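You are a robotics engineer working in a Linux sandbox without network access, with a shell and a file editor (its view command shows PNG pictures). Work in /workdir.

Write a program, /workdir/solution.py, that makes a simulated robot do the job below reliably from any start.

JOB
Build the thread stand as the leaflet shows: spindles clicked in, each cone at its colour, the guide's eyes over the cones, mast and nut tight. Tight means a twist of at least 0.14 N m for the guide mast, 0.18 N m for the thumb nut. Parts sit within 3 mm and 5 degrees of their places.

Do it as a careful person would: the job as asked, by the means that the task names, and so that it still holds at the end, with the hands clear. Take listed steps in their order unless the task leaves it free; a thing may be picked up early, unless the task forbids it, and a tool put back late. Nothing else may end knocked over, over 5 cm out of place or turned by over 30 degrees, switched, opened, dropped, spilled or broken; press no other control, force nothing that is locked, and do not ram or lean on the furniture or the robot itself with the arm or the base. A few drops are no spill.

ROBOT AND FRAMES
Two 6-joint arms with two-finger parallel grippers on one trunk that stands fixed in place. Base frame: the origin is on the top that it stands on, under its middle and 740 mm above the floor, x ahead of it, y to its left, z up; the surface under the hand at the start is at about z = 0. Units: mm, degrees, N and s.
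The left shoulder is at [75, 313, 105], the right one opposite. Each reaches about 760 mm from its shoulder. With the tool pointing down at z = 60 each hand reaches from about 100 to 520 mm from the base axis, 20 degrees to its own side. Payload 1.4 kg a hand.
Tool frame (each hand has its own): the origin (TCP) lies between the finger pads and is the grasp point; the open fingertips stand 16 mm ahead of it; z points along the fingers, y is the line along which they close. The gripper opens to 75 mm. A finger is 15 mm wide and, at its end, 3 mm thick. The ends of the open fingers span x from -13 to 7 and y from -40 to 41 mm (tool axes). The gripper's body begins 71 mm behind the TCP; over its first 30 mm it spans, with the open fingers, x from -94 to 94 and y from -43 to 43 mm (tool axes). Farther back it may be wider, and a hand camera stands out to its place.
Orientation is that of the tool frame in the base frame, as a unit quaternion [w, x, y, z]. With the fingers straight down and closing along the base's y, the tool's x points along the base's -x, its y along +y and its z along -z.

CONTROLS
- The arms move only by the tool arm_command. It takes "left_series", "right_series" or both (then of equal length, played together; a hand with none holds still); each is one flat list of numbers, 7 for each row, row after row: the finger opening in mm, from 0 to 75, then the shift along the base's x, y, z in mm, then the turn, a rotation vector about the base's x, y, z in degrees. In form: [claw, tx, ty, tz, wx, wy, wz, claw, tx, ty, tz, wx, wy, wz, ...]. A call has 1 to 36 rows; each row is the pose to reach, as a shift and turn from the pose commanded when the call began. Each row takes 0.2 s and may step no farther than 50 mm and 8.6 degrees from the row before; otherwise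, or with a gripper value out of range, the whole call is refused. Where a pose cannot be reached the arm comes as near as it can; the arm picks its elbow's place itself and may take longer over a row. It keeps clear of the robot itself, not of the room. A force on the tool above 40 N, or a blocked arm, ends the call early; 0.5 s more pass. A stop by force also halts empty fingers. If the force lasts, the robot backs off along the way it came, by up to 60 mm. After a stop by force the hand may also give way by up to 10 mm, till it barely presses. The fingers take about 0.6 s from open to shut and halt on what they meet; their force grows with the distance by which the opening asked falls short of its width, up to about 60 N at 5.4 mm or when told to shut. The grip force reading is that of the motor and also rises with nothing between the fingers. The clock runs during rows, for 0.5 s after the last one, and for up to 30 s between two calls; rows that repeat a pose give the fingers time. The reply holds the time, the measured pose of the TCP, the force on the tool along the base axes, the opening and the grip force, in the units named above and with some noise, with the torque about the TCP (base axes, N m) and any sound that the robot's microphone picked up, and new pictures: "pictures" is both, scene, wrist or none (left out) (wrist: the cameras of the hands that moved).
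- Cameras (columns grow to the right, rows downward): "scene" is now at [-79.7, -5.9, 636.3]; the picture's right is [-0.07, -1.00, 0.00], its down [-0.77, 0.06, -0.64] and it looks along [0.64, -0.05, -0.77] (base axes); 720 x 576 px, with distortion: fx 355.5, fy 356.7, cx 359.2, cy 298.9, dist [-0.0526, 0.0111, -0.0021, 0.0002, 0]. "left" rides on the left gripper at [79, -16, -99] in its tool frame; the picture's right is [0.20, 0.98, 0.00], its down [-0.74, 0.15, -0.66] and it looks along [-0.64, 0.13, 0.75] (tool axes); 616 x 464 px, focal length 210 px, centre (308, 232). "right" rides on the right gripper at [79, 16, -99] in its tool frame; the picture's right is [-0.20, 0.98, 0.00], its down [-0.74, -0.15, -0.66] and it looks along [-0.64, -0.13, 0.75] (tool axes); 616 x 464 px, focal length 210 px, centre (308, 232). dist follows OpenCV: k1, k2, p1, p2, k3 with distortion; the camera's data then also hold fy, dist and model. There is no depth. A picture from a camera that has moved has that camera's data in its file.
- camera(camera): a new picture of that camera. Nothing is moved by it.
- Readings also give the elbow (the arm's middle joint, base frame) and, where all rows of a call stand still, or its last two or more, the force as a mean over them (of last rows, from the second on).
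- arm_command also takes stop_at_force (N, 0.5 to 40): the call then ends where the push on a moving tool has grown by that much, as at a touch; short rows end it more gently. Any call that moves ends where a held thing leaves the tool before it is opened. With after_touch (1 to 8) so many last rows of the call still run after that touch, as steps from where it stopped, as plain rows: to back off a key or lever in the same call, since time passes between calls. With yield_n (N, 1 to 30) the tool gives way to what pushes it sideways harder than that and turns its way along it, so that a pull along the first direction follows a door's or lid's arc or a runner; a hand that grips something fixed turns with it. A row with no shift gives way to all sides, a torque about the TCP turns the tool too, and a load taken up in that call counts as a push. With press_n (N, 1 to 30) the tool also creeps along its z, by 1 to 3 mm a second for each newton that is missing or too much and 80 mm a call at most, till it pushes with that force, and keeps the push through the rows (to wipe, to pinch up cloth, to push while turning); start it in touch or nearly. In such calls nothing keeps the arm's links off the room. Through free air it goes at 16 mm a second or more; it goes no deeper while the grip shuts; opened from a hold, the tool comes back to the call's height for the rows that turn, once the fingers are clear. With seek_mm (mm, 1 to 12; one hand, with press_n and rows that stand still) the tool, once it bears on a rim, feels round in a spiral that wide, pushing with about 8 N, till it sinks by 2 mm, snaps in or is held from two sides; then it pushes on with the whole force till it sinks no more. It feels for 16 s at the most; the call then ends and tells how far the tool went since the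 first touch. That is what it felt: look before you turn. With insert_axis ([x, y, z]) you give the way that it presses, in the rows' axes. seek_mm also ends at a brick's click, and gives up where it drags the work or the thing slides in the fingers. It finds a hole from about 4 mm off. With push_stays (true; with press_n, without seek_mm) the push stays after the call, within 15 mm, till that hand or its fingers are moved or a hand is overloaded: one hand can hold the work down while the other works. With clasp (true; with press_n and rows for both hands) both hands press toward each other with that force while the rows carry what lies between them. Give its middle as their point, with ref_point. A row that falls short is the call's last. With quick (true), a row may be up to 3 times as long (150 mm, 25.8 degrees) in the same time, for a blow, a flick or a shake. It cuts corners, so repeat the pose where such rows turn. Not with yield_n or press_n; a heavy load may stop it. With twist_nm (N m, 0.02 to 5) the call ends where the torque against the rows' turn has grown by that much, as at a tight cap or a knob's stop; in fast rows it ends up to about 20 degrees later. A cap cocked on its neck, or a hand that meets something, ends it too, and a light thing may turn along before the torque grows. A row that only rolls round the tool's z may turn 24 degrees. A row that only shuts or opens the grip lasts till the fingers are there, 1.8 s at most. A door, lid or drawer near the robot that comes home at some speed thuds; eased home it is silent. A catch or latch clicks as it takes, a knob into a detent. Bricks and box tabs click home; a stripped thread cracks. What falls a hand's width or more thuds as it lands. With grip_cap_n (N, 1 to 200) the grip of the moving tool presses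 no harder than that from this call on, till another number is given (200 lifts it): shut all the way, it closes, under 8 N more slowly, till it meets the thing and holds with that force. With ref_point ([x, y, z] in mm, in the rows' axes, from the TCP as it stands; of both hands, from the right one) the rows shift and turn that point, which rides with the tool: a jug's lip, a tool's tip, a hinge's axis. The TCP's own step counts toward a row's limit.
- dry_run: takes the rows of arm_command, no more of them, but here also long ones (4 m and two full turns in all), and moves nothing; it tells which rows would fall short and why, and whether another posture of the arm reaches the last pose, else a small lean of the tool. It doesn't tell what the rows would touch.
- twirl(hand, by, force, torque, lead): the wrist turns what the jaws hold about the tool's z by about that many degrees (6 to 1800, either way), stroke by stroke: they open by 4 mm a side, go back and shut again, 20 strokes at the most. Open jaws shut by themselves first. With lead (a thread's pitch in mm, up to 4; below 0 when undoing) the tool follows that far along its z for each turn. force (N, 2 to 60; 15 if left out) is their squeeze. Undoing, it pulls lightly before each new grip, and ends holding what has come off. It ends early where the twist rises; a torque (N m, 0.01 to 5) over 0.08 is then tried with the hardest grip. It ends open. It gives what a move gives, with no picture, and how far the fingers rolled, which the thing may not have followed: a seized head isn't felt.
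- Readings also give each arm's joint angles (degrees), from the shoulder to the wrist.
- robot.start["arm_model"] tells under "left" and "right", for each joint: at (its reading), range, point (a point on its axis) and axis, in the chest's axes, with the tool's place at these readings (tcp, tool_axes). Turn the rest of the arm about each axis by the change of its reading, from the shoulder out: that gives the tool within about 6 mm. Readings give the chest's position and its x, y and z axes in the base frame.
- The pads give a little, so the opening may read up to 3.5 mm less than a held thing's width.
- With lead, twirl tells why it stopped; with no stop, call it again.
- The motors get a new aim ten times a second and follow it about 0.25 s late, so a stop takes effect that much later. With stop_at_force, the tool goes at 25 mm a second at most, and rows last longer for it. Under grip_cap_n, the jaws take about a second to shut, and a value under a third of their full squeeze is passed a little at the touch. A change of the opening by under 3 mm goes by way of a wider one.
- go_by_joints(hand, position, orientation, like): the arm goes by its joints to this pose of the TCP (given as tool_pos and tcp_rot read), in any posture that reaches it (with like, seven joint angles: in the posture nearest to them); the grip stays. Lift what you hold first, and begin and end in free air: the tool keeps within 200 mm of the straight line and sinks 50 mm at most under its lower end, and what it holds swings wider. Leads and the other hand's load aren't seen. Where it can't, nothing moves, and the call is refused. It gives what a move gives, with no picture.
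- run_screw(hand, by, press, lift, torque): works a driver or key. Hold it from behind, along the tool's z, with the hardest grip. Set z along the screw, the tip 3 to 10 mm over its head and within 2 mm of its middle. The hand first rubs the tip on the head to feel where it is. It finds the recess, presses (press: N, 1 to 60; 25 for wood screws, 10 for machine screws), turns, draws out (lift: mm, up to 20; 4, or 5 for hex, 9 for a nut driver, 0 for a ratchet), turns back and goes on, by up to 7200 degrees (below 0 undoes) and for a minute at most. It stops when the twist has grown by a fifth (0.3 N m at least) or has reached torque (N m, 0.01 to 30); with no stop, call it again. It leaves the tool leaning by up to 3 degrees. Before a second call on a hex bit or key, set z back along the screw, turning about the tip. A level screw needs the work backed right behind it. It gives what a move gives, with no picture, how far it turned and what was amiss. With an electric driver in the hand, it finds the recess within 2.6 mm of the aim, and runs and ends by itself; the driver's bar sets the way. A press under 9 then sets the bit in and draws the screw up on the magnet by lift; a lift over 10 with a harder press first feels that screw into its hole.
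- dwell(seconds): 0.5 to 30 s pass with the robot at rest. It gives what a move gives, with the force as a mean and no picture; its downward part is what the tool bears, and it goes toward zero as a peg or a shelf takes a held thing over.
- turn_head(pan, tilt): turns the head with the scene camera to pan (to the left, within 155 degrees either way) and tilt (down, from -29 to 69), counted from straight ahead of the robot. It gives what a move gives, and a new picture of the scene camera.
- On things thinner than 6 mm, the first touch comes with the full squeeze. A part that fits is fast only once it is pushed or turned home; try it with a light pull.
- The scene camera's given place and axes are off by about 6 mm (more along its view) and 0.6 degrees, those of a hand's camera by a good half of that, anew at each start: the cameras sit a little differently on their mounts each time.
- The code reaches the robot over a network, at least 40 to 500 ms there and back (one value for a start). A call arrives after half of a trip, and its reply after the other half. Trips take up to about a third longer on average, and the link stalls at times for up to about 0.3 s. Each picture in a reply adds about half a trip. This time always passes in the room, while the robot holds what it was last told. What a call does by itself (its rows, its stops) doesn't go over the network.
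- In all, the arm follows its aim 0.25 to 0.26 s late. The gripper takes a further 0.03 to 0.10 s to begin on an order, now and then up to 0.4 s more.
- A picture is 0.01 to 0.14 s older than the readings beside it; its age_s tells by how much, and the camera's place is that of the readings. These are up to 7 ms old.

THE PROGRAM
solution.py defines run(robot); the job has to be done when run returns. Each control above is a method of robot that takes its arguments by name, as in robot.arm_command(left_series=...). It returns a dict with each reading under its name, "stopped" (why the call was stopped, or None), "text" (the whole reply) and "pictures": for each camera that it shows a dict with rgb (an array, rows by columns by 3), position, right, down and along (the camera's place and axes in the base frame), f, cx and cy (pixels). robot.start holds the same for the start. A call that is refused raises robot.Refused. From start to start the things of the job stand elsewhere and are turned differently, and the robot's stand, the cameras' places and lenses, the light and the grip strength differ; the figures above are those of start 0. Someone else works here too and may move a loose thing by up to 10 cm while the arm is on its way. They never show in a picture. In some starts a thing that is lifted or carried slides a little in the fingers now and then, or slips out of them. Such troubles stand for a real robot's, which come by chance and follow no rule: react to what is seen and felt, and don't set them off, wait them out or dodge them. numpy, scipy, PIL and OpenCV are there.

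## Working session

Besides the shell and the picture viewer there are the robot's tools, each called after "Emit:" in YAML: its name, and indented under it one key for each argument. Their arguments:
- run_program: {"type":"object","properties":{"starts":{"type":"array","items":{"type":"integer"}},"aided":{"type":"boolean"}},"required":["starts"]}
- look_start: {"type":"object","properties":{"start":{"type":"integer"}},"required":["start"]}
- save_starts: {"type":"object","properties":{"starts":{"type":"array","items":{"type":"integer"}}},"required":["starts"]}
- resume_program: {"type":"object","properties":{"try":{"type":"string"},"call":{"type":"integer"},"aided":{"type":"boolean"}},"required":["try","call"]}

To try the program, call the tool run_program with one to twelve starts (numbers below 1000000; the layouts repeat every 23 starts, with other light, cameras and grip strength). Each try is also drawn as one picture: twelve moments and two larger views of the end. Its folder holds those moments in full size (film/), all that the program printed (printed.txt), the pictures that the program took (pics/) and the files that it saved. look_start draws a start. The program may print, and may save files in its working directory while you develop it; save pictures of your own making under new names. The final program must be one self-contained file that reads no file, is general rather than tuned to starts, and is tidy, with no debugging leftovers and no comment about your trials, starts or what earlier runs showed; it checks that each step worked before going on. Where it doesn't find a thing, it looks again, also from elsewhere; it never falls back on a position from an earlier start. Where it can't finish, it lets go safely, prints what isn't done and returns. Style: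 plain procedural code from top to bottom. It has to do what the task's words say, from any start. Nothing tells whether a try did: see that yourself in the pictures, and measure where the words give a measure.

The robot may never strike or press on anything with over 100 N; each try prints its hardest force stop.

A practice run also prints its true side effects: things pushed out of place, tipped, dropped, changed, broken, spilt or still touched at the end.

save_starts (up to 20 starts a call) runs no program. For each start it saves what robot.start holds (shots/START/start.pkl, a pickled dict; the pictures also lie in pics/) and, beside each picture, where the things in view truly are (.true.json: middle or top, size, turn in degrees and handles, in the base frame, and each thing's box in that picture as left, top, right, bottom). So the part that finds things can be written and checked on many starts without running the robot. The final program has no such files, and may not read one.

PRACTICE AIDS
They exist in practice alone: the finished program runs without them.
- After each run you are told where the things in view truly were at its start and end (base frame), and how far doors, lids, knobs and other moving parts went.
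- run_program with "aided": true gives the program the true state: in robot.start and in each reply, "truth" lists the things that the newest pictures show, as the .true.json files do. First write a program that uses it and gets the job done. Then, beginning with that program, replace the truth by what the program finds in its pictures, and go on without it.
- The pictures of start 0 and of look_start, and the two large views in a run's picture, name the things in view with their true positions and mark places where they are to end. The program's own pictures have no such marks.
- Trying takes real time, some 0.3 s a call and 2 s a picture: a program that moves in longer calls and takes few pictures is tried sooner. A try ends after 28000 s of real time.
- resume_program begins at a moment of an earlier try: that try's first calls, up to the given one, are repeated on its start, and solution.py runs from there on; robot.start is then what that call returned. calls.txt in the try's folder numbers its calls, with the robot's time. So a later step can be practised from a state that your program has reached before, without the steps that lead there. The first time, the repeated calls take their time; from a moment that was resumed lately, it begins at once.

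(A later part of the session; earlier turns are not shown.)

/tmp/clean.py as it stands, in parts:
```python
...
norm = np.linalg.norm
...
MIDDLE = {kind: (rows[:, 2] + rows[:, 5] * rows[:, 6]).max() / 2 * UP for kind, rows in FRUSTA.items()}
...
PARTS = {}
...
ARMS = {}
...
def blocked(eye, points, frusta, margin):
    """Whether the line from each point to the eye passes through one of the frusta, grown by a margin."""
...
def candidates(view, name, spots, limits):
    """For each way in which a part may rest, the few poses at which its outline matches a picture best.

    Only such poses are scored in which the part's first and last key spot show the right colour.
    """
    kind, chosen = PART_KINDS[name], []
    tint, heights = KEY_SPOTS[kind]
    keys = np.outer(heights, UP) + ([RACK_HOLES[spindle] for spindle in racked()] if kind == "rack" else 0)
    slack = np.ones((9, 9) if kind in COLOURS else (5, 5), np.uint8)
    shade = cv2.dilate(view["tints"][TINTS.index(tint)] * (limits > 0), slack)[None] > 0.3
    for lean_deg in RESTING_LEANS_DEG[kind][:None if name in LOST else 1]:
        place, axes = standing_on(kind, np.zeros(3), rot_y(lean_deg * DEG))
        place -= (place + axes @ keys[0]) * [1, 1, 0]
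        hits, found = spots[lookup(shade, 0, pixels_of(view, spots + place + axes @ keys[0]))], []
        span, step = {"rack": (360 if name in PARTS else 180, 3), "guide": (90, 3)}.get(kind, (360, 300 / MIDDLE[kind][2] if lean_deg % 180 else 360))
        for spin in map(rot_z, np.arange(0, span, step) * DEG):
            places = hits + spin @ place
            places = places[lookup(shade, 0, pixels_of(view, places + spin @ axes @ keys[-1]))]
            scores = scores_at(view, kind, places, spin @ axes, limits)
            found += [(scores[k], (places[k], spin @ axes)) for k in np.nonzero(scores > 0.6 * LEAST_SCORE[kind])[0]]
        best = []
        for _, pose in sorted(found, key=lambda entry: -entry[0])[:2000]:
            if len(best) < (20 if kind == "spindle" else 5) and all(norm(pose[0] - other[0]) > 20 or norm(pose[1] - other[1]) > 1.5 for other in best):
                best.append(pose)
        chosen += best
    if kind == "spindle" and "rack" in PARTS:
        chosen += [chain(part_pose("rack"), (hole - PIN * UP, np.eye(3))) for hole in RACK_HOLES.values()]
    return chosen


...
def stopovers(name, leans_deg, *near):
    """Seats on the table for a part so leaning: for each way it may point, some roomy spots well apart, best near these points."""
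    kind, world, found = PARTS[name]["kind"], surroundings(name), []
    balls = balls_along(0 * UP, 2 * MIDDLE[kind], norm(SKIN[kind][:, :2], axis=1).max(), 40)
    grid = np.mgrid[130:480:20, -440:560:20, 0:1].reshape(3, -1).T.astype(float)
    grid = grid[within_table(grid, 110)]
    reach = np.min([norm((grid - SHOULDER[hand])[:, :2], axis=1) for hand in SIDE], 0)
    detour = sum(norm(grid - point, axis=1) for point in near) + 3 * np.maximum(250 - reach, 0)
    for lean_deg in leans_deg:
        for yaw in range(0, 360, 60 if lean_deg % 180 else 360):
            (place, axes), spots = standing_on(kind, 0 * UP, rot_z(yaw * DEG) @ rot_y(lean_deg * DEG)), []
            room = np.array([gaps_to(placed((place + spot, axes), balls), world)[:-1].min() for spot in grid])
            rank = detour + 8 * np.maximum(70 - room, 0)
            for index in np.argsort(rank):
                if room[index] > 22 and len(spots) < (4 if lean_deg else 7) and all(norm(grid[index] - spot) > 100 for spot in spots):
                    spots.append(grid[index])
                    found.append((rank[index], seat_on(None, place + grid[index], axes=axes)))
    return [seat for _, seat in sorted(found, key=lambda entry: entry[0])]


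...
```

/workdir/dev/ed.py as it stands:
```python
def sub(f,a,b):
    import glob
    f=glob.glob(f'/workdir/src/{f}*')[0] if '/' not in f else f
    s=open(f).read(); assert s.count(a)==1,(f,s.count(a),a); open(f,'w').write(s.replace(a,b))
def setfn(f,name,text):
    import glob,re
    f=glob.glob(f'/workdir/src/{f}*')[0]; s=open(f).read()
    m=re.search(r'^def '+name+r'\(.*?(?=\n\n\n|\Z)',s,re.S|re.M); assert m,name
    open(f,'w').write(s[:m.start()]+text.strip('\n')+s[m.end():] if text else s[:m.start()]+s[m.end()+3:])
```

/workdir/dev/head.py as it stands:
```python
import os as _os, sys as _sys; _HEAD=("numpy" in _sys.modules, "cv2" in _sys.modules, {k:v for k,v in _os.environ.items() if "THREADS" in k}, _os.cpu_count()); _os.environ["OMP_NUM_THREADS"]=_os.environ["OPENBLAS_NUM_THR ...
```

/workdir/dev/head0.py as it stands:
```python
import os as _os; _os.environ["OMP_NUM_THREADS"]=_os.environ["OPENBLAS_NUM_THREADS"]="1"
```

```bash
cd /workdir/dev; python3 strip.py /tmp/clean.py; head -40 /tmp/clean.py; awk 'length>131 {print FILENAME": "FNR": "$0}' /tmp/clean.py; grep -n "#" /tmp/clean.py | grep -v "# ----" | cut -c1-170; grep -n '"force"\]\|force=np' /tmp/clean.py
```

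```text
2419 lines; longest [131, 131, 131, 133, 134, 135, 137, 138, 140, 144, 150, 151]
"""Builds the thread stand: mast, spindles, felt pads, adapters, cones, guide and thumb nut.

Every part is a known solid whose outline is fitted in the pictures. One Kalman filter holds the
places of the parts together with the errors of the arms and cameras, so each look also calibrates.
Lengths are in mm and angles in radians unless a name says otherwise.
"""
import itertools

import cv2
import numpy as np
from scipy.spatial.transform import Rotation

# ------------------------------------------------------------------ geometry

DEG = np.pi / 180
UP = np.array([0.0, 0.0, 1.0])
norm = np.linalg.norm


def rot_x(angle):
    c, s = np.cos(angle), np.sin(angle)
    return np.array([[1, 0, 0], [0, c, -s], [0, s, c]])


def rot_y(angle):
    c, s = np.cos(angle), np.sin(angle)
    return np.array([[c, 0, s], [0, 1, 0], [-s, 0, c]])


def rot_z(angle):
    c, s = np.cos(angle), np.sin(angle)
    return np.array([[c, -s, 0], [s, c, 0], [0, 0, 1]])


def turn(vector):
    return cv2.Rodrigues(np.array(vector, float))[0]


def turn_vector(matrix):
    return Rotation.from_matrix(matrix).as_rotvec()
/tmp/clean.py: 1005:         span, step = {"rack": (360 if name in PARTS else 180, 3), "guide": (90, 3)}.get(kind, (360, 300 / MIDDLE[kind][2] if lean_deg % 180 else 360))
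/tmp/clean.py: 1013:             if len(best) < (20 if kind == "spindle" else 5) and all(norm(pose[0] - other[0]) > 20 or norm(pose[1] - other[1]) > 1.5 for other in best):
/tmp/clean.py: 1348:     """The arm raised by a height, with the tool swung outward as far as the wrist needs for that, and the palm kept off the shoulder's axis."""
/tmp/clean.py: 1590:             options.append([blocked(eye, skin, others, 0).mean() + norm(eye - spot) / 500, hand, joints, (eye - spot) / norm(eye - spot)])
/tmp/clean.py: 1674:                     against = (min(((tilt - usual["tilt"]) / 30) ** 2, 5) + 0.4 * np.clip(abs(tilt) - 55, 0, 20) * (kind in ("mast", "nut"))
/tmp/clean.py: 1717:     """The cheapest stance at a part in this pose, of those spun round its axis in which the fingers close about level: cost and spin."""
/tmp/clean.py: 1778:                 if room[index] > 22 and len(spots) < (4 if lean_deg else 7) and all(norm(grid[index] - spot) > 100 for spot in spots):
/tmp/clean.py: 1867:     """Nudges the arm until a pose that rides with the tool is within a spread of its goal or is held up. Returns the distance left."""
/tmp/clean.py: 2092:     """Sets the held part on the table. A guide that is stood on its edge to be turned over slides off the fingers as they tip up."""
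268:ARM_SPREAD = np.r_[np.array([1.0, 1.2, 1.5, 2.5, 3.0, 2.0]) * DEG,        # zero error of each joint
269:                   np.array([0, 0.04, 0.04, 0.20, 0.6, 0]) * DEG,         # its give for each N m
270:                   np.array([0.06, 0.03, 0.02, 0.04, 0.06, 0.06]) * DEG,  # its play
271:                   2, 2, 6, np.full(3, 0.35 * DEG),                       # the camera's seat
272:                   3, 3, 3, np.array([1.2, 1.2, 0.1]) * DEG]              # the arm's footing
1636:# For each kind: the (height, width) at which the fingers can hold it, the usual one first and the thinnest last;
1637:# how deep they reach past its axis; how far they rise with it; and the tool's handiest tilt in degrees.
2005:# Where to feel for a hole, beyond and to the left of where it is seen; a camera tells distance less well than direction.
344:            ARMS[hand].update(gap=reply[hand + "_finger_gap"], force=np.array(reply[hand + "_wrist_force"]),
```

```bash
cd /workdir/dev; export OMP_NUM_THREADS=1 OPENBLAS_NUM_THREADS=1; cp head0.py head.py; cat > e27.py <<'E'
from ed import *
sub('p4','''        span, step = {"rack": (360 if name in PARTS else 180, 3), "guide": (90, 3)}.get(kind, (360, 300 / MIDDLE[kind][2] if lean_deg % 180 else 360))
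''','''        span = 90 if kind == "guide" else 180 if kind == "rack" and name not in PARTS else 360
        step = 3 if kind in ("rack", "guide") else 300 / MIDDLE[kind][2] if lean_deg % 180 else 360
''')
sub('p4','''        best = []
''','''        best, most = [], 20 if kind == "spindle" else 5
''')
sub('p4','''len(best) < (20 if kind == "spindle" else 5) and''','''len(best) < most and''')
sub('p5','''"""The arm raised by a height, with the tool swung outward as far as the wrist needs for that, and the palm kept off the shoulder's axis."""''','''"""The arm raised by a height, its tool swung outward as far as the wrist needs, its palm kept off the shoulder's axis."""''')
sub('p6','''            options.append([blocked(eye, skin, others, 0).mean() + norm(eye - spot) / 500, hand, joints, (eye - spot) / norm(eye - spot)])
''','''            against = blocked(eye, skin, others, 0).mean() + norm(eye - spot) / 500
            options.append([against, hand, joints, (eye - spot) / norm(eye - spot)])
''')
sub('p7','''                    against = (min(((tilt - usual["tilt"]) / 30) ** 2, 5) + 0.4 * np.clip(abs(tilt) - 55, 0, 20) * (kind in ("mast", "nut"))
                               + 0.3 * (usual["depth"] - depth) + 15 * rank)
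''','''                    against = (min(((tilt - usual["tilt"]) / 30) ** 2, 5) + 0.3 * (usual["depth"] - depth) + 15 * rank
                               + 0.4 * np.clip(abs(tilt) - 55, 0, 20) * (kind in ("mast", "nut")))
''')
sub('p7','''"""The cheapest stance at a part in this pose, of those spun round its axis in which the fingers close about level: cost and spin."""''','''"""The cost and spin of the cheapest stance round a part's axis, of those in which the fingers close about level."""''')
sub('p7','''            rank = detour + 8 * np.maximum(70 - room, 0)
''','''            rank, most = detour + 8 * np.maximum(70 - room, 0), 4 if lean_deg else 7
''')
sub('p7','''len(spots) < (4 if lean_deg else 7) and''','''len(spots) < most and''')
sub('p8','''"""Nudges the arm until a pose that rides with the tool is within a spread of its goal or is held up. Returns the distance left."""''','''"""Nudges a pose that rides with the tool until it is within a spread of its goal or held up. Returns the distance left."""''')
sub('p8','''A guide that is stood on its edge to be turned over slides''','''A guide stood on its edge to be turned over slides''')
sub('p2','''            ARMS[hand].update(gap=reply[hand + "_finger_gap"], force=np.array(reply[hand + "_wrist_force"]),
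                              torque=np.array(reply[hand + "_wrist_torque"]))
''','''            ARMS[hand].update(gap=reply[hand + "_finger_gap"], torque=np.array(reply[hand + "_wrist_torque"]))
            ARMS[hand]["force"] = np.array(reply[hand + "_wrist_force"])  # dbg
''')
E
python3 e27.py; python3 strip.py /tmp/clean.py; (python3 smoke.py 18:53 > /tmp/s1.txt 2>&1 &) ; (DROP=0.04 python3 smoke.py 18:85 > /tmp/s2.txt 2>&1 &); sed -n 40,262p /tmp/clean.py
```

```text
2420 lines; longest [129, 129, 129, 129, 130, 130, 130, 131, 131, 131, 131, 131]
    return Rotation.from_matrix(matrix).as_rotvec()


def chain(outer, inner):
    """A pose is (position, rotation matrix); this puts inner into the frame that holds outer."""
    return outer[0] + outer[1] @ inner[0], outer[1] @ inner[1]


def invert(pose):
    return -pose[0] @ pose[1], pose[1].T


def raised(pose, height):
    return pose[0] + height * UP, pose[1]


def wrap(angle, period=2 * np.pi):
    return (angle + period / 2) % period - period / 2


def heading(matrix):
    return np.arctan2(matrix[1, 0], matrix[0, 0])


def lean(pose):
    return np.arccos(np.clip(pose[1][2, 2], -1, 1))


def ramp(value, low, high):
    return np.clip((value - low) / (high - low), 0, 1)


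# ------------------------------------------------------------------ the arms

SIDE = {"left": 1.0, "right": -1.0}
OTHER = {"left": "right", "right": "left"}
SHOULDER = {hand: np.array([60.0, 300 * side, 105.0]) for hand, side in SIDE.items()}
UPPER_ARM = np.array([0.0, 0.0, 264.0])
FOREARM = np.array([-60.0, 0.0, 245.0])
WRIST = np.array([0.0, 0.0, 74.0])
TOOL = np.array([43.9, 0.0, 166.3])
JOINT_LOW = np.array([-145, -85, 26, -88, -88, -118]) * DEG
JOINT_HIGH = np.array([145, 115, 172, 88, 88, 118]) * DEG
CAMERA_AXES = Rotation.from_matrix([[0.2030, -0.7386, -0.6428], [0.9792, 0.1531, 0.1333],
                                    [0.0, -0.6565, 0.7543]]).as_matrix()
MOUNT = {hand: (np.array([78.5, -16.1 * side, -99.5]),
                np.diag([1, side, 1]) @ CAMERA_AXES @ np.diag([side, 1, 1])) for hand, side in SIDE.items()}


def links(hand, joints):
    """The poses of upper arm, forearm, wrist and tool."""
    swing = rot_z(joints[0])
    upper = SHOULDER[hand] + 20 * swing[:, 0], swing @ rot_y(joints[1])
    fore = chain(upper, (UPPER_ARM, rot_y(joints[2])))
    wrist = chain(fore, (FOREARM, rot_y(joints[3])))
    palm = chain(wrist, (WRIST, rot_x(joints[4]) @ rot_z(joints[5])))
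    return upper, fore, wrist, (palm[0] + palm[1] @ TOOL, palm[1])


def forward(hand, joints):
    return links(hand, joints)[3]


def inverse(hand, pose):
    """The joint angles for a tool pose; beyond the reach they lie outside the joints' ranges."""
    palm = pose[0] - pose[1] @ TOOL - SHOULDER[hand]
    swing = np.arctan2(palm[1], palm[0])
    axes = rot_z(-swing) @ pose[1]
    pitch = np.arctan2(axes[0, 2], axes[2, 2]) % (2 * np.pi)
    out = np.hypot(palm[0], palm[1]) - 20 - WRIST[2] * np.sin(pitch)
    high = palm[2] - WRIST[2] * np.cos(pitch)
    first, second = UPPER_ARM[2], np.hypot(FOREARM[0], FOREARM[2])
    bend = np.arccos(min(max((out ** 2 + high ** 2 - first ** 2 - second ** 2) / (2 * first * second), -1), 1))
    shoulder = np.arctan2(out, high) - np.arctan2(second * np.sin(bend), first + second * np.cos(bend))
    elbow = bend + np.arctan2(-FOREARM[0], FOREARM[2])
    return np.array([swing, shoulder, elbow, pitch - shoulder - elbow,
                     -np.arcsin(min(max(axes[1, 2], -1), 1)), np.arctan2(axes[1, 0], axes[1, 1])])


def joint_margin(joints):
    return min((joints - JOINT_LOW).min(), (JOINT_HIGH - joints).min())


def weight_torques(joints):
    """Roughly what the arm's own weight puts on each joint, in N m."""
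    pitch = joints[1] + joints[2] + joints[3]
    wrist = 1.9 * np.sin(pitch)
    elbow = wrist + 5.2 * np.sin(joints[1] + joints[2] - 14 * DEG)
    aside = np.sin(joints[4]) * np.cos(pitch)
    return np.array([0, elbow + 8.4 * np.sin(joints[1]), elbow, wrist, 0.2 * aside + 0.2 * np.tanh(4 * aside), 0])


def balls_along(start, end, radius, spacing):
    count = int(norm(np.subtract(end, start)) / spacing) + 2
    return np.c_[np.linspace(start, end, count), np.full(count, radius)]


FINGER_BALLS = np.vstack([balls_along((back + r, r, z), (6.5 - r, r, z), r, 1.5 * r) for z, back, r in (
    (14, -5, 2), (10, -9, 2.2), (5, -14, 2.8), (-1, -20, 3.5), (-9, -28, 5), (-19, -40, 7), (-32, -60, 9),
    (-52, -95, 13))] + [balls_along((-84, 29, -60), (-22, 29, -60), 12, 16)])
BODY_BALLS = np.vstack([balls_along((x, -38, -80), (x, 38, -80), 11, 13) for x in (-10, -28, -46, -65, -84)]
                       + [balls_along((x, -30, -65), (x, 30, -65), 8, 12) for x in (-20, -42, -64, -86)]
                       + [balls_along((-48, 0, -105), (-44, 0, -170), 36, 25),
                          balls_along((-15, -4, -116), (75, -15, -108), 5, 9), [[85, -17, -106, 17]]])


def hand_balls(hand, gap):
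    """Balls (x, y, z, radius) in the tool's frame: those of the gripper's body and camera, and those of its fingers."""
    finger = FINGER_BALLS + [0, gap / 2, 0, 0]
    return BODY_BALLS * [1, SIDE[hand], 1, 1], np.vstack([finger, finger * [1, -1, 1, 1]])


def placed(pose, balls):
    return np.c_[balls[:, :3] @ pose[1].T + pose[0], balls[:, 3]]


LINK_BALLS = (np.vstack([balls_along((0, 0, 30), (0, 0, 200), 38, 35), [[0, 0, 225, 50], [0, 0, 264, 52]]]),
              np.vstack([balls_along((-60, 0, 40), FOREARM, 38, 35), [[-25, 0, 20, 48]]]),
              np.array([[0, 0, 0, 45], [0, 0, 45, 40], [-62, 0, 74, 42], [-50, 0, 35, 35]], float))


# ------------------------------------------------------------------ the parts

COLOURS = ("red", "blue", "green", "yellow")
CORNERS = np.array([[1, 1, 0], [1, -1, 0], [-1, -1, 0], [-1, 1, 0]], float)
PLATE_TOP = 17.0
PLATE_HALF = 104.8
HOLES = 56.0 * CORNERS
DOTS = 89.3 * CORNERS
RACK_TOP = 20.0
RACK_HALF = np.array([88.0, 22.0, RACK_TOP / 2])
RACK_HOLES = {f"spindle {k}": np.array([44.0 * k - 66, 0, 0]) for k in range(4)}
PIN = 11.0
PART_KINDS = {**{colour: colour for colour in COLOURS}, "guide": "guide",
              **{f"{kind} {k}": kind for kind in ("pad", "adapter") for k in range(4)},
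              "nut": "nut", "mast": "mast", "rack": "rack", **{name: "spindle" for name in RACK_HOLES}}


def solid(colour, profile, rounding=0.0, creases=(), at=(0, 0, 0), axes=np.eye(3)):
    """A turned body. Its profile of (radius, height) runs out along the bottom, up, and in along the top.

    A body without a colour takes up room, but is not looked for in the pictures.
    """
    return dict(colour=colour, profile=np.array(profile, float), rounding=rounding, creases=creases,
                pose=(np.array(at, float), axes))


def drum(radius, bottom, top):
    return [(0, bottom), (radius, bottom), (radius, top), (0, top)]


def washer(inner, outer, top):
    return [(inner, 0), (outer, 0), (outer, top), (inner, top), (inner, 0)]


def cone_shape(colour):
    return [solid("grey", [(0, 0), (27.45, 0), (27.05, 8), (0, 8)], 0.8),
            solid(colour, [(0, 8), (27.05, 8), (20.3, 95), (0, 95)], 1),
            solid("grey", [(0, 95), (13, 95), (11.9, 105), (8.75, 105), (8.75, 95)], 0.6, creases=(3,))]


SHAPES = {
    "plate": [solid(None, drum(4, 0, 13))] + [solid(None, drum(11, -PLATE_TOP, -2), at=at) for at in HOLES],
    "rack": [solid(None, drum(18, -RACK_TOP, -2), at=at) for at in RACK_HOLES.values()],
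    "mast": [solid("steel", [(0, 0), (17, 0), (10, 14), (7, 14), (7, 145), (14, 145), (14, 165), (2.5, 165),
                             (2.5, 191), (0, 191)], 0.8)],
    "spindle": [solid("steel", [(0, 0), (3, 0), (4.8, 2.5), (4.8, PIN), (6, PIN), (6, 103.5), (4, 106), (0, 106)], 0.5)],
    "pad": [solid("dark", washer(6.3, 28, 10), 0.8, creases=(3,))],
    "adapter": [solid("dark", [(6.3, 0), (17.4, 0), (17.4, 8.5), (12.9, 34), (6.3, 34), (6.3, 0)], 1, creases=(4,))],
    "guide": [solid("dark", washer(3.1, 15.8, 16), 0.8, creases=(3,))]
             + [solid("light", washer(3.1, 7.9, 4), 1, at=at) for at in HOLES]
             + [solid(None, drum(2, 15, 70), at=2 * UP, axes=rot_z(angle * DEG) @ rot_y(90 * DEG))
                for angle in (45, 135, 225, 315)],
    "nut": [solid("brass", [(0, 0), (8.8, 0), (8.8, 12), (15.1, 12), (15.1, 24), (0, 24)], 1.7)],
    **{colour: cone_shape(colour) for colour in COLOURS},
}
RESTING_LEANS_DEG = {"rack": [0], "mast": [0, 91], "spindle": [90], "pad": [0], "adapter": [0, 99, 180], "guide": [0, 180],
                     "nut": [0, 62, 90, 180], **{colour: [0, 94.5] for colour in COLOURS}}


def frusta_of(shape):
    """Rows of (foot x y z, axis x y z, length, foot radius, top radius) that fill a shape."""
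    rows = []
    for body in shape:
        place, axes = body["pose"]
        for (r0, z0), (r1, z1) in zip(body["profile"], body["profile"][1:]):
            if z1 > z0:
                rows.append([*(place + z0 * axes[:, 2]), *axes[:, 2], z1 - z0, r0, r1])
    return np.array(rows)


FRUSTA = {kind: frusta_of(shape) for kind, shape in SHAPES.items()}
MIDDLE = {kind: (rows[:, 2] + rows[:, 5] * rows[:, 6]).max() / 2 * UP for kind, rows in FRUSTA.items()}


def frusta_at(kind, pose):
    rows = FRUSTA[kind]
    return np.c_[rows[:, :3] @ pose[1].T + pose[0], rows[:, 3:6] @ pose[1].T, rows[:, 6:]]


def middle_of(kind, pose):
    return pose[0] + pose[1] @ MIDDLE[kind]


def tipped(kind, pose, change):
    """A part's pose after a shift and a turn about its middle."""
    axes = turn(change[3:]) @ pose[1]
    return middle_of(kind, pose) + change[:3] - axes @ MIDDLE[kind], axes


def end_for_end(kind, pose):
    return tipped(kind, pose, np.r_[0, 0, 0, np.pi * pose[1][:, 0]])


def standing_on(kind, spot, axes):
    """The pose of a part so turned that has its middle over a spot and its lowest point at the spot's height."""
    rows = frusta_at(kind, (np.zeros(3), axes))
    slant = norm(rows[:, 3:5], axis=1)
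    lowest = (rows[:, 2] + np.minimum(-rows[:, 7] * slant, rows[:, 5] * rows[:, 6] - rows[:, 8] * slant)).min()
    return spot - np.r_[(axes @ MIDDLE[kind])[:2], lowest], axes


# ------------------------------------------------------------------ what is believed
```

```bash
cd /workdir; sed -n 1,344p src/p3_vision.py
```

```text
# ------------------------------------------------------------------ pictures

TINTS = ("steel", "grey", "dark", "light", "brass") + COLOURS
WOOD = {}
POSTS = np.array([[0, 0, 0, *UP, 90, 52, 40], [0, 0, 60, -0.28, 0, 0.96, 300, 24, 24]]
                 + [[*SHOULDER[hand][:2], 0, *UP, 135, 46, 46] for hand in SIDE]
                 + [[SHOULDER[hand][0], SHOULDER[hand][1] + aside, 0, *UP, 4, 50, 50] for hand in SIDE for aside in (-70, 70)])
SAMPLES = np.random.default_rng(0).standard_normal((1500, 6))
NEAR_FINGER = np.array([(6, 0, 16), (6, 3, 16), (-4, 0, 16), (6, 26, -60), (6, 2, -60), (-48, 0, -22),
                        (-70, 0, -60), (-14, 38, -66)], float)
PALM_CORNERS = np.array([(x, y * half, z) for y in (-1, 1) for x, half, z in (
    (2, 46, -72), (2, 46, -90), (-14, 46, -58), (-94, 46, -54), (-40, 56, -90), (-14, 40, -150))], float)


def project(view, local):
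    """Pixels of points given in the camera's frame."""
    depth = np.maximum(local[..., 2], 5)
    x, y = local[..., 0] / depth, local[..., 1] / depth
    if view["dist"].any():
        k1, k2, p1, p2 = view["dist"][:4]
        r2 = np.minimum(x * x + y * y, 4)
        scale = 1 + r2 * (k1 + k2 * r2) + 2 * p1 * y + 2 * p2 * x
        x, y = x * scale + p2 * r2, y * scale + p1 * r2
    lens = view["lens"]
    return np.stack([x * lens[0, 0] + lens[0, 2], y * lens[1, 1] + lens[1, 2]], -1)


def pixels_of(view, points):
    eye, axes = camera_pose(view)
    return project(view, (points - eye) @ axes)


def points_at_height(view, pixels, height):
    """Where the pixels' rays come down to a height; far away for rays that do not."""
    eye, axes = camera_pose(view)
    flat = cv2.undistortPoints(np.array(pixels, float).reshape(-1, 1, 2), view["lens"], view["dist"])[:, 0]
    rays = np.c_[flat, np.ones(len(flat))] @ axes.T
    return eye + rays * (abs(eye[2] - height) / np.maximum(-rays[:, 2:], 1e-3))


def on_table(points):
    return (points[:, 0] > 20) & (points[:, 0] < 700) & (points[:, 1] > -720) & (points[:, 1] < 900)


def robot_mask(view):
    """The pixels that the robot itself fills, and the picture's rim."""
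    mask = np.ones(view["rgb"].shape[:2], np.uint8)
    mask[4:-4, 4:-4] = 0
    eye, axes = camera_pose(view)
    for hand, arm in ARMS.items():
        if hand == view["camera"]:
            seat = camera_seat(hand)
            finger = NEAR_FINGER + [0, arm["gap"] / 2, 0]
            for corners in (finger, finger * [1, -1, 1], PALM_CORNERS):
                hull = cv2.convexHull(project(view, (corners - seat[0]) @ seat[1]).round().astype(np.int32))
                cv2.fillConvexPoly(mask, hull, 1)
                cv2.polylines(mask, [hull], True, 1, 4)
        else:
            balls = np.vstack(arm_balls(hand, arm["joints"], arm["gap"]))
            local = (balls[:, :3] - eye) @ axes
            for pixel, at, radius in zip(project(view, local), local, balls[:, 3]):
                if at[2] > max(60, 0.45 * norm(at)):
                    cv2.circle(mask, pixel.astype(int), int(view["lens"][0, 0] * radius * norm(at) / at[2] ** 2 + 2), 1, -1)
    return mask > 0


def tint_maps(light, red, warm):
    """How much each pixel looks like each of TINTS, from its brightness and hue relative to the wood."""
    def near(centre_red, centre_warm, inner, outer):
        return ramp(np.hypot(red - centre_red, warm - centre_warm), outer, inner)
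    grey = near(-0.16, -0.3, 0.12, 0.29)
    dark = np.maximum(grey, ramp(light, -0.8, -1.3) * near(-0.1, -0.2, 0.3, 0.45)) * ramp(light, 0.05, -0.55)
    return np.stack([0 * grey, grey, dark, grey * ramp(light, -0.7, 0), near(0.17, 0.6, 0.28, 0.52),
                     near(1.1, -0.2, 0.45, 0.9), near(-0.65, -0.9, 0.33, 0.62), near(-0.85, 0.2, 0.32, 0.62),
                     near(-0.02, 0.75, 0.28, 0.58)])


def edge_maps(tones):
    """The strength, from 0 to 1, of an edge across each of eight directions."""
    tones = tones * np.float32([1, 1.3, 1.3])
    across, down = (cv2.Sobel(tones, cv2.CV_32F, dx, 1 - dx, scale=1 / 8) for dx in (1, 0))
    xx, xy, yy = (across * across).sum(-1), (across * down).sum(-1), (down * down).sum(-1)
    maps = []
    for angle in np.arange(8) * np.pi / 8:
        c, s = float(np.cos(angle)), float(np.sin(angle))
        strength = c * c * xx + 2 * c * s * xy + s * s * yy
        maps.append(strength / (strength + 0.05 ** 2 + 4 * (xx + yy - strength)))
    return np.stack(maps)


def make_view(camera, picture):
    """A picture with its camera's data and the maps that the fits work on."""
    axes = Rotation.from_matrix(np.transpose([picture["right"], picture["down"], picture["along"]])).as_matrix()
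    view = dict(camera=camera, given=(np.array(picture["position"], float), axes),
                dist=np.array(picture.get("dist", np.zeros(5)), float),
                rgb=cv2.GaussianBlur(np.float32(picture["rgb"]), (0, 0), 0.6),
                lens=np.array([[picture["f"], 0, picture["cx"] - 0.5],
                               [0, picture.get("fy", picture["f"]), picture["cy"] - 0.5], [0, 0, 1]]))
    if camera in SIDE:
        view["joints"] = inverse(camera, chain(view["given"], invert(MOUNT[camera])))
        note_joints(camera, view["joints"])
    view["hidden"] = robot_mask(view)
    logs = np.log(view["rgb"] + 12)
    tones = np.dstack([logs.mean(-1), logs[..., 0] - logs[..., 1], logs[..., 1] - logs[..., 2]])
    rows, columns = np.array(np.nonzero(~view["hidden"][::6, ::6])) * 6
    table = tones[rows, columns][on_table(points_at_height(view, np.c_[columns, rows], 0))]
    table = table[(abs(table[:, 1] - 0.2) < 0.15) & (abs(table[:, 2] - 0.38) < 0.17)]
    if len(table) > 300:
        WOOD[camera] = np.median(table, 0)
    view["tones"] = tones - WOOD.get(camera, np.float32([4.9, 0.17, 0.32]))
    view["tints"] = tint_maps(*cv2.split(view["tones"]))
    view["edges"] = edge_maps(tones)
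    return view


# ------------------------------------------------------------------ outlines

def ring(radius, spacing):
    count = max(int(2 * np.pi * radius / spacing), 10)
    angles = np.arange(count) * (2 * np.pi / count)
    return np.array([np.cos(angles), np.sin(angles), 0 * angles]).T


def marks(points, along, outward, tint):
    """Outline samples: rows of (point, direction of the edge, outward direction, tint inside)."""
    rows = np.empty((len(points), 10))
    rows[:, :3], rows[:, 3:6], rows[:, 6:9], rows[:, 9] = points, along, outward, TINTS.index(tint)
    return rows


def moved_marks(pose, rows):
    return np.c_[rows[:, :3] @ pose[1].T + pose[0], rows[:, 3:6] @ pose[1].T, rows[:, 6:9] @ pose[1].T, rows[:, 9]]


def body_outline(body, eye, spacing):
    """The rims and flanks of a turned body that stand out for an eye given in the body's frame."""
    profile, tint, rounding = body["profile"], body["colour"], body["rounding"]
    steps = np.diff(profile, axis=0)
    normals = steps[:, ::-1] * [1, -1] / norm(steps, axis=1)[:, None]
    found = []
    for index in range(1, len(profile) - 1):
        before, after = normals[index - 1], normals[index]
        if before[0] * after[1] - before[1] * after[0] > 0:
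            corner = profile[index] - rounding * (before + after) / (1 + before @ after)
            spokes = ring(corner[0], spacing)
            sight = np.c_[spokes @ eye, np.full(len(spokes), eye[2])] - corner
            faces = (sight @ before > 0).astype(int) + (sight @ after > 0)
            across = sight[:, ::-1] * [1, -1]
            outward = np.where(faces[:, None] == 1, across * (across @ (before + after))[:, None], before + after)
            outward = (spokes * outward[:, :1] + UP * outward[:, 1:]) / norm(outward, axis=1)[:, None]
            rows = marks(spokes * corner[0] + UP * corner[1] + rounding * outward, spokes @ rot_z(np.pi / 2), outward, tint)
            rows[faces == 2, 9] = TINTS.index("steel")
            found.append(rows[(faces == 1) | ((faces == 2) & (index in body["creases"]))])
    for (radius, height), step, normal in zip(profile, steps, normals):
        if step[1] > 2:
            cosine = (radius - normal[1] * (eye[2] - height) / normal[0]) / max(norm(eye[:2]), 1e-6)
            count = int(norm(step) / spacing) + 1
            flank = [radius, height] + step * (np.arange(count)[:, None] + 0.5) / count
            for sign in (-1, 1) if abs(cosine) < 1 else ():
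                spoke = rot_z(np.arctan2(eye[1], eye[0]) + sign * np.arccos(cosine))[:, 0]
                plane = np.array([spoke, UP])
                found.append(marks(flank @ plane, step @ plane / norm(step), normal @ plane, tint))
    return np.vstack(found)


def disc_outline(centre, radius, spacing, tint):
    spokes = ring(radius, 0.7 * spacing)
    return marks(centre + radius * spokes, spokes @ rot_z(np.pi / 2), spokes, tint)


def far_edges(half, eye, spacing, tint):
    """Those edges of a block's top face behind which the eye sees the table."""
    found = []
    for quarter in range(4):
        (outward, along, _), reach, length = rot_z(quarter * np.pi / 2).T, half[quarter % 2], half[1 - quarter % 2]
        if eye @ outward < reach:
            stations = np.arange(-0.86 * length, 0.86 * length, 2.5 * spacing)[:, None]
            found.append(marks(reach * outward + stations * along, along, outward, tint))
    return found


def shape_outline(kind, eye, spacing):
    """The outline of a part in its own frame; the rack's takes in the spindles that stand in it."""
    if kind == "plate":
        found = far_edges([PLATE_HALF] * 2, eye, spacing, "light")
        for hole, dot, colour in zip(HOLES, DOTS, PARTS["plate"]["colours"]):
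            found += [disc_outline(hole, 4.9, spacing, "dark"), disc_outline(dot, 10.3, spacing, colour)]
    elif kind == "rack":
        found = far_edges(RACK_HALF, eye, spacing, "steel")
        for name, hole in RACK_HOLES.items():
            foot = hole - PIN * UP
            found.append(moved_marks((foot, np.eye(3)), shape_outline("spindle", eye - foot, 1.5 * spacing))
                         if name in racked() else disc_outline(hole, 5.2, spacing, "steel"))
    else:
        found = [moved_marks(body["pose"], body_outline(body, (eye - body["pose"][0]) @ body["pose"][1], spacing))
                 for body in SHAPES[kind] if body["colour"]]
    rows = np.vstack(found)
    return rows[~blocked(eye, rows[:, :3], FRUSTA[kind], -0.6)]


def blocked(eye, points, frusta, margin):
    """Whether the line from each point to the eye passes through one of the frusta, grown by a margin."""
    if not len(frusta):
        return np.zeros(len(points), bool)
    rays, starts = eye - points, points[:, None] - frusta[:, :3]
    axis, length, foot, top = frusta[:, 3:6], frusta[:, 6], frusta[:, 7], frusta[:, 8]
    level, climb = (starts * axis).sum(-1), rays @ axis.T + 1e-9
    ends = (-margin - level) / climb, (length + margin - level) / climb
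    first, last = np.maximum(np.minimum(*ends), 0), np.minimum(np.maximum(*ends), 1)
    radius, growth = foot + margin + (top - foot) / length * level, (top - foot) / length * climb
    a = (rays ** 2).sum(-1)[:, None] - climb ** 2 - growth ** 2
    b = (starts * rays[:, None]).sum(-1) - level * climb - radius * growth
    c = (starts ** 2).sum(-1) - level ** 2 - radius ** 2
    least = np.min([t * (a * t + 2 * b) + c for t in (first, last, np.clip(-b / (a + 1e-9), first, last))], 0)
    return ((least < 0) & (first < last)).any(1)


def whole_outline(view, kind, pose, pitch):
    """A part's outline, sampled every few pixels: points, their outward directions in the picture, and tints."""
    eye, axes = camera_pose(view)
    local_eye = (eye - pose[0]) @ pose[1]
    rows = moved_marks(pose, shape_outline(kind, local_eye, pitch * norm(local_eye - MIDDLE[kind]) / view["lens"][0, 0]))
    local = (rows[:, :3] - eye) @ axes
    pixels = project(view, local)
    normals = (project(view, local + 0.1 * rows[:, 3:6] @ axes) - pixels)[:, ::-1] * [1, -1]
    normals *= np.sign(((project(view, local + 0.1 * rows[:, 6:9] @ axes) - pixels) * normals).sum(1))[:, None]
    normals /= norm(normals, axis=1)[:, None] + 1e-12
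    return rows[:, :3], normals, rows[:, 9].astype(int)


def outline(view, kind, pose, others, pitch=2.5):
    """That much of an outline as nothing hides, and what share of the whole it is."""
    eye, axes = camera_pose(view)
    points, normals, tints = whole_outline(view, kind, pose, pitch)
    local = (points - eye) @ axes
    shown = ~lookup(view["hidden"][None], 0, project(view, local)) & (local[:, 2] > 25)
    shown[shown] = ~blocked(eye, points[shown], others, 1.0)
    return points[shown], normals[shown], tints[shown], shown.sum() / max(len(shown), 1)


def lookup(maps, layers, pixels):
    columns = np.clip(pixels[..., 0] + 0.5, 0, maps.shape[2] - 1).astype(int)
    rows = np.clip(pixels[..., 1] + 0.5, 0, maps.shape[1] - 1).astype(int)
    return maps[layers, rows, columns]


def match(view, pixels, normals, tints, reach=1.5):
    """How well each outline sample lies on an edge that has the part's colour on its inner side."""
    directions = np.round(np.arctan2(normals[:, 1], normals[:, 0]) * 8 / np.pi).astype(int) % 8
    edge = lookup(view["edges"], directions, pixels)
    inside = lookup(view["tints"], tints, pixels - reach * normals)
    outside = lookup(view["tints"], tints, pixels + reach * normals)
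    return np.where(tints == 0, edge, 0.5 * edge * (0.3 + 0.7 * inside) + 0.5 * (inside - 0.8 * outside))


def standing_frusta(*without):
    """All that is known to stand about or be held, as frusta."""
    return np.vstack([frusta_at(part["kind"], part_pose(name)) for name, part in PARTS.items() if name not in without]
                     + [POSTS])


# ------------------------------------------------------------------ fitting a part to a picture

def pixel_rates(view, points, centre):
    """The points' pixels, and how these move with a shift of the part and a turn about its centre."""
    pixels = pixels_of(view, points)
    moves = [np.tile(unit, (len(points), 1)) for unit in np.eye(3)] + [np.cross(unit, points - centre) for unit in np.eye(3)]
    return pixels, (pixels_of(view, points + 1e-4 * np.array(moves)) - pixels) / 1e-4


def nudged(pose, change):
    return pose[0] + change[:3], turn(change[3:]) @ pose[1]


def edge_offsets(view, pixels, normals, width):
    """How far along its normal each sample lies from the likeliest edge, and how clear that edge is."""
    steps = np.arange(-5, 5.1, 0.5)
    lines = pixels[:, None] + normals[:, None] * steps[:, None]
    aside = normals[:, None, ::-1] * [0.8, -0.8]
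    shades = sum(cv2.remap(view["rgb"], np.float32(lines + k * aside), None, cv2.INTER_CUBIC) for k in (-1, 0, 1)) / 3
    slope = norm(shades[:, 2:] - shades[:, :-2], axis=2) / (norm(shades, axis=2).mean(1)[:, None] + 25)
    before, middle, after = slope[:, :-2], slope[:, 1:-1], slope[:, 2:]
    merit = np.sqrt(middle) * (middle >= before) * (middle > after) * np.exp(-0.5 * (steps[2:-2] / width) ** 2)
    best = np.arange(len(pixels)), merit.argmax(1)
    bend = np.minimum(before[best] - 2 * middle[best] + after[best], -1e-9)
    offsets = steps[2:-2][best[1]] + np.clip(0.25 * (before[best] - after[best]) / bend, -0.25, 0.25)
    return offsets, ramp(middle[best], 0.02, 0.09) * (merit[best] > 0)


def rough_fits(view, kind, pose, others, root):
    """A few poses, in units of the prior's spread, at which the outline matches best."""
    points, normals, tints, _ = outline(view, kind, pose, others, 4)
    if len(points) < 6:
        return []
    pixels, rates = pixel_rates(view, points, pose[0])
    rates = np.float32(root.T @ rates.reshape(6, -1))
    span = np.sqrt((rates ** 2).sum() / len(points))
    seeds, scale = np.zeros((1, 6)), 1.3
    while span * scale > 0.8:
        count = len(SAMPLES) if span > 3 else 300
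        trials = np.vstack([seeds, seeds[np.arange(count) % len(seeds)] + scale * SAMPLES[:count]])
        moves = (np.float32(trials) @ rates).reshape(len(trials), -1, 2)
        scores = match(view, np.float32(pixels) + moves, np.float32(normals), tints).mean(1) - 0.004 * (trials ** 2).sum(1)
        seeds = []
        while len(seeds) < 6 and scores.max() > -1:
            best = scores.argmax()
            seeds.append(trials[best])
            scores[((moves - moves[best]) ** 2).sum(2).mean(1) < 1.5 ** 2] = -1
        seeds, scale = np.array(seeds), scale / 2.5
    return list(seeds[:3])


def fine_fit(view, kind, pose, others, root, guess):
    """Slides the outline onto the picture's edges, from a guess in units of the prior's spread."""
    for width in (2.0, 1.5, 1.2):
        trial = nudged(pose, root @ guess)
        points, normals, tints, share = outline(view, kind, trial, others)
        if len(points) < 10:
            return None
        pixels, rates = pixel_rates(view, points, trial[0])
        offsets, clear = edge_offsets(view, pixels, normals, width)
        design = np.c_[(rates * normals).sum(2).T @ root, np.full(len(points), 0.15 if tints.any() else 0.35)]
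        wanted = offsets + design[:, :6] @ guess
        misses = offsets
        for _ in range(4):
            weights = clear / (1 + (misses / (0.4 * width)) ** 2) ** 2 / (0.45 ** 2 + 0.05 ** 2 * len(points))
            information = design.T @ (design * weights[:, None])
            pull = design.T @ (weights * wanted)
            solution = np.linalg.solve(information + np.eye(7), pull)
            misses = wanted - design @ solution
        guess = solution[:6]
    swell = information[:6, 6] / (information[6, 6] + 1)
    return dict(guess=guess, share=share, count=len(points), pose=nudged(pose, root @ guess),
                information=information[:6, :6] - np.outer(swell, information[6, :6]), pull=pull[:6] - swell * pull[6],
                snug=float(np.mean(np.minimum(2 * clear, 1) / (1 + (misses / 0.8) ** 4))),
                score=float(match(view, pixels, normals, tints).mean()))


def evidence(fit, cov):
    """The log likelihood of a fit under a prior of this covariance."""
    spread = np.eye(6) + cov @ fit["information"]
    return (fit["pull"] @ np.linalg.solve(spread, cov @ fit["pull"]) - np.linalg.slogdet(spread)[1]) / 2
```

```bash
tail -n 15 /tmp/s1.txt; echo ------; tail -n 15 /tmp/s2.txt; ps aux | grep -c smoke; cd /workdir/dev; export OMP_NUM_THREADS=1 OPENBLAS_NUM_THREADS=1; python3 strip.py; wc -l /workdir/solution.py; grep -n "open(\|pickle\|imwrite\|truth" /workdir/solution.py | head
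```

```text
------
3
2420 lines; longest [129, 129, 129, 129, 130, 130, 130, 131, 131, 131, 131, 131]
2419 /workdir/solution.py
```

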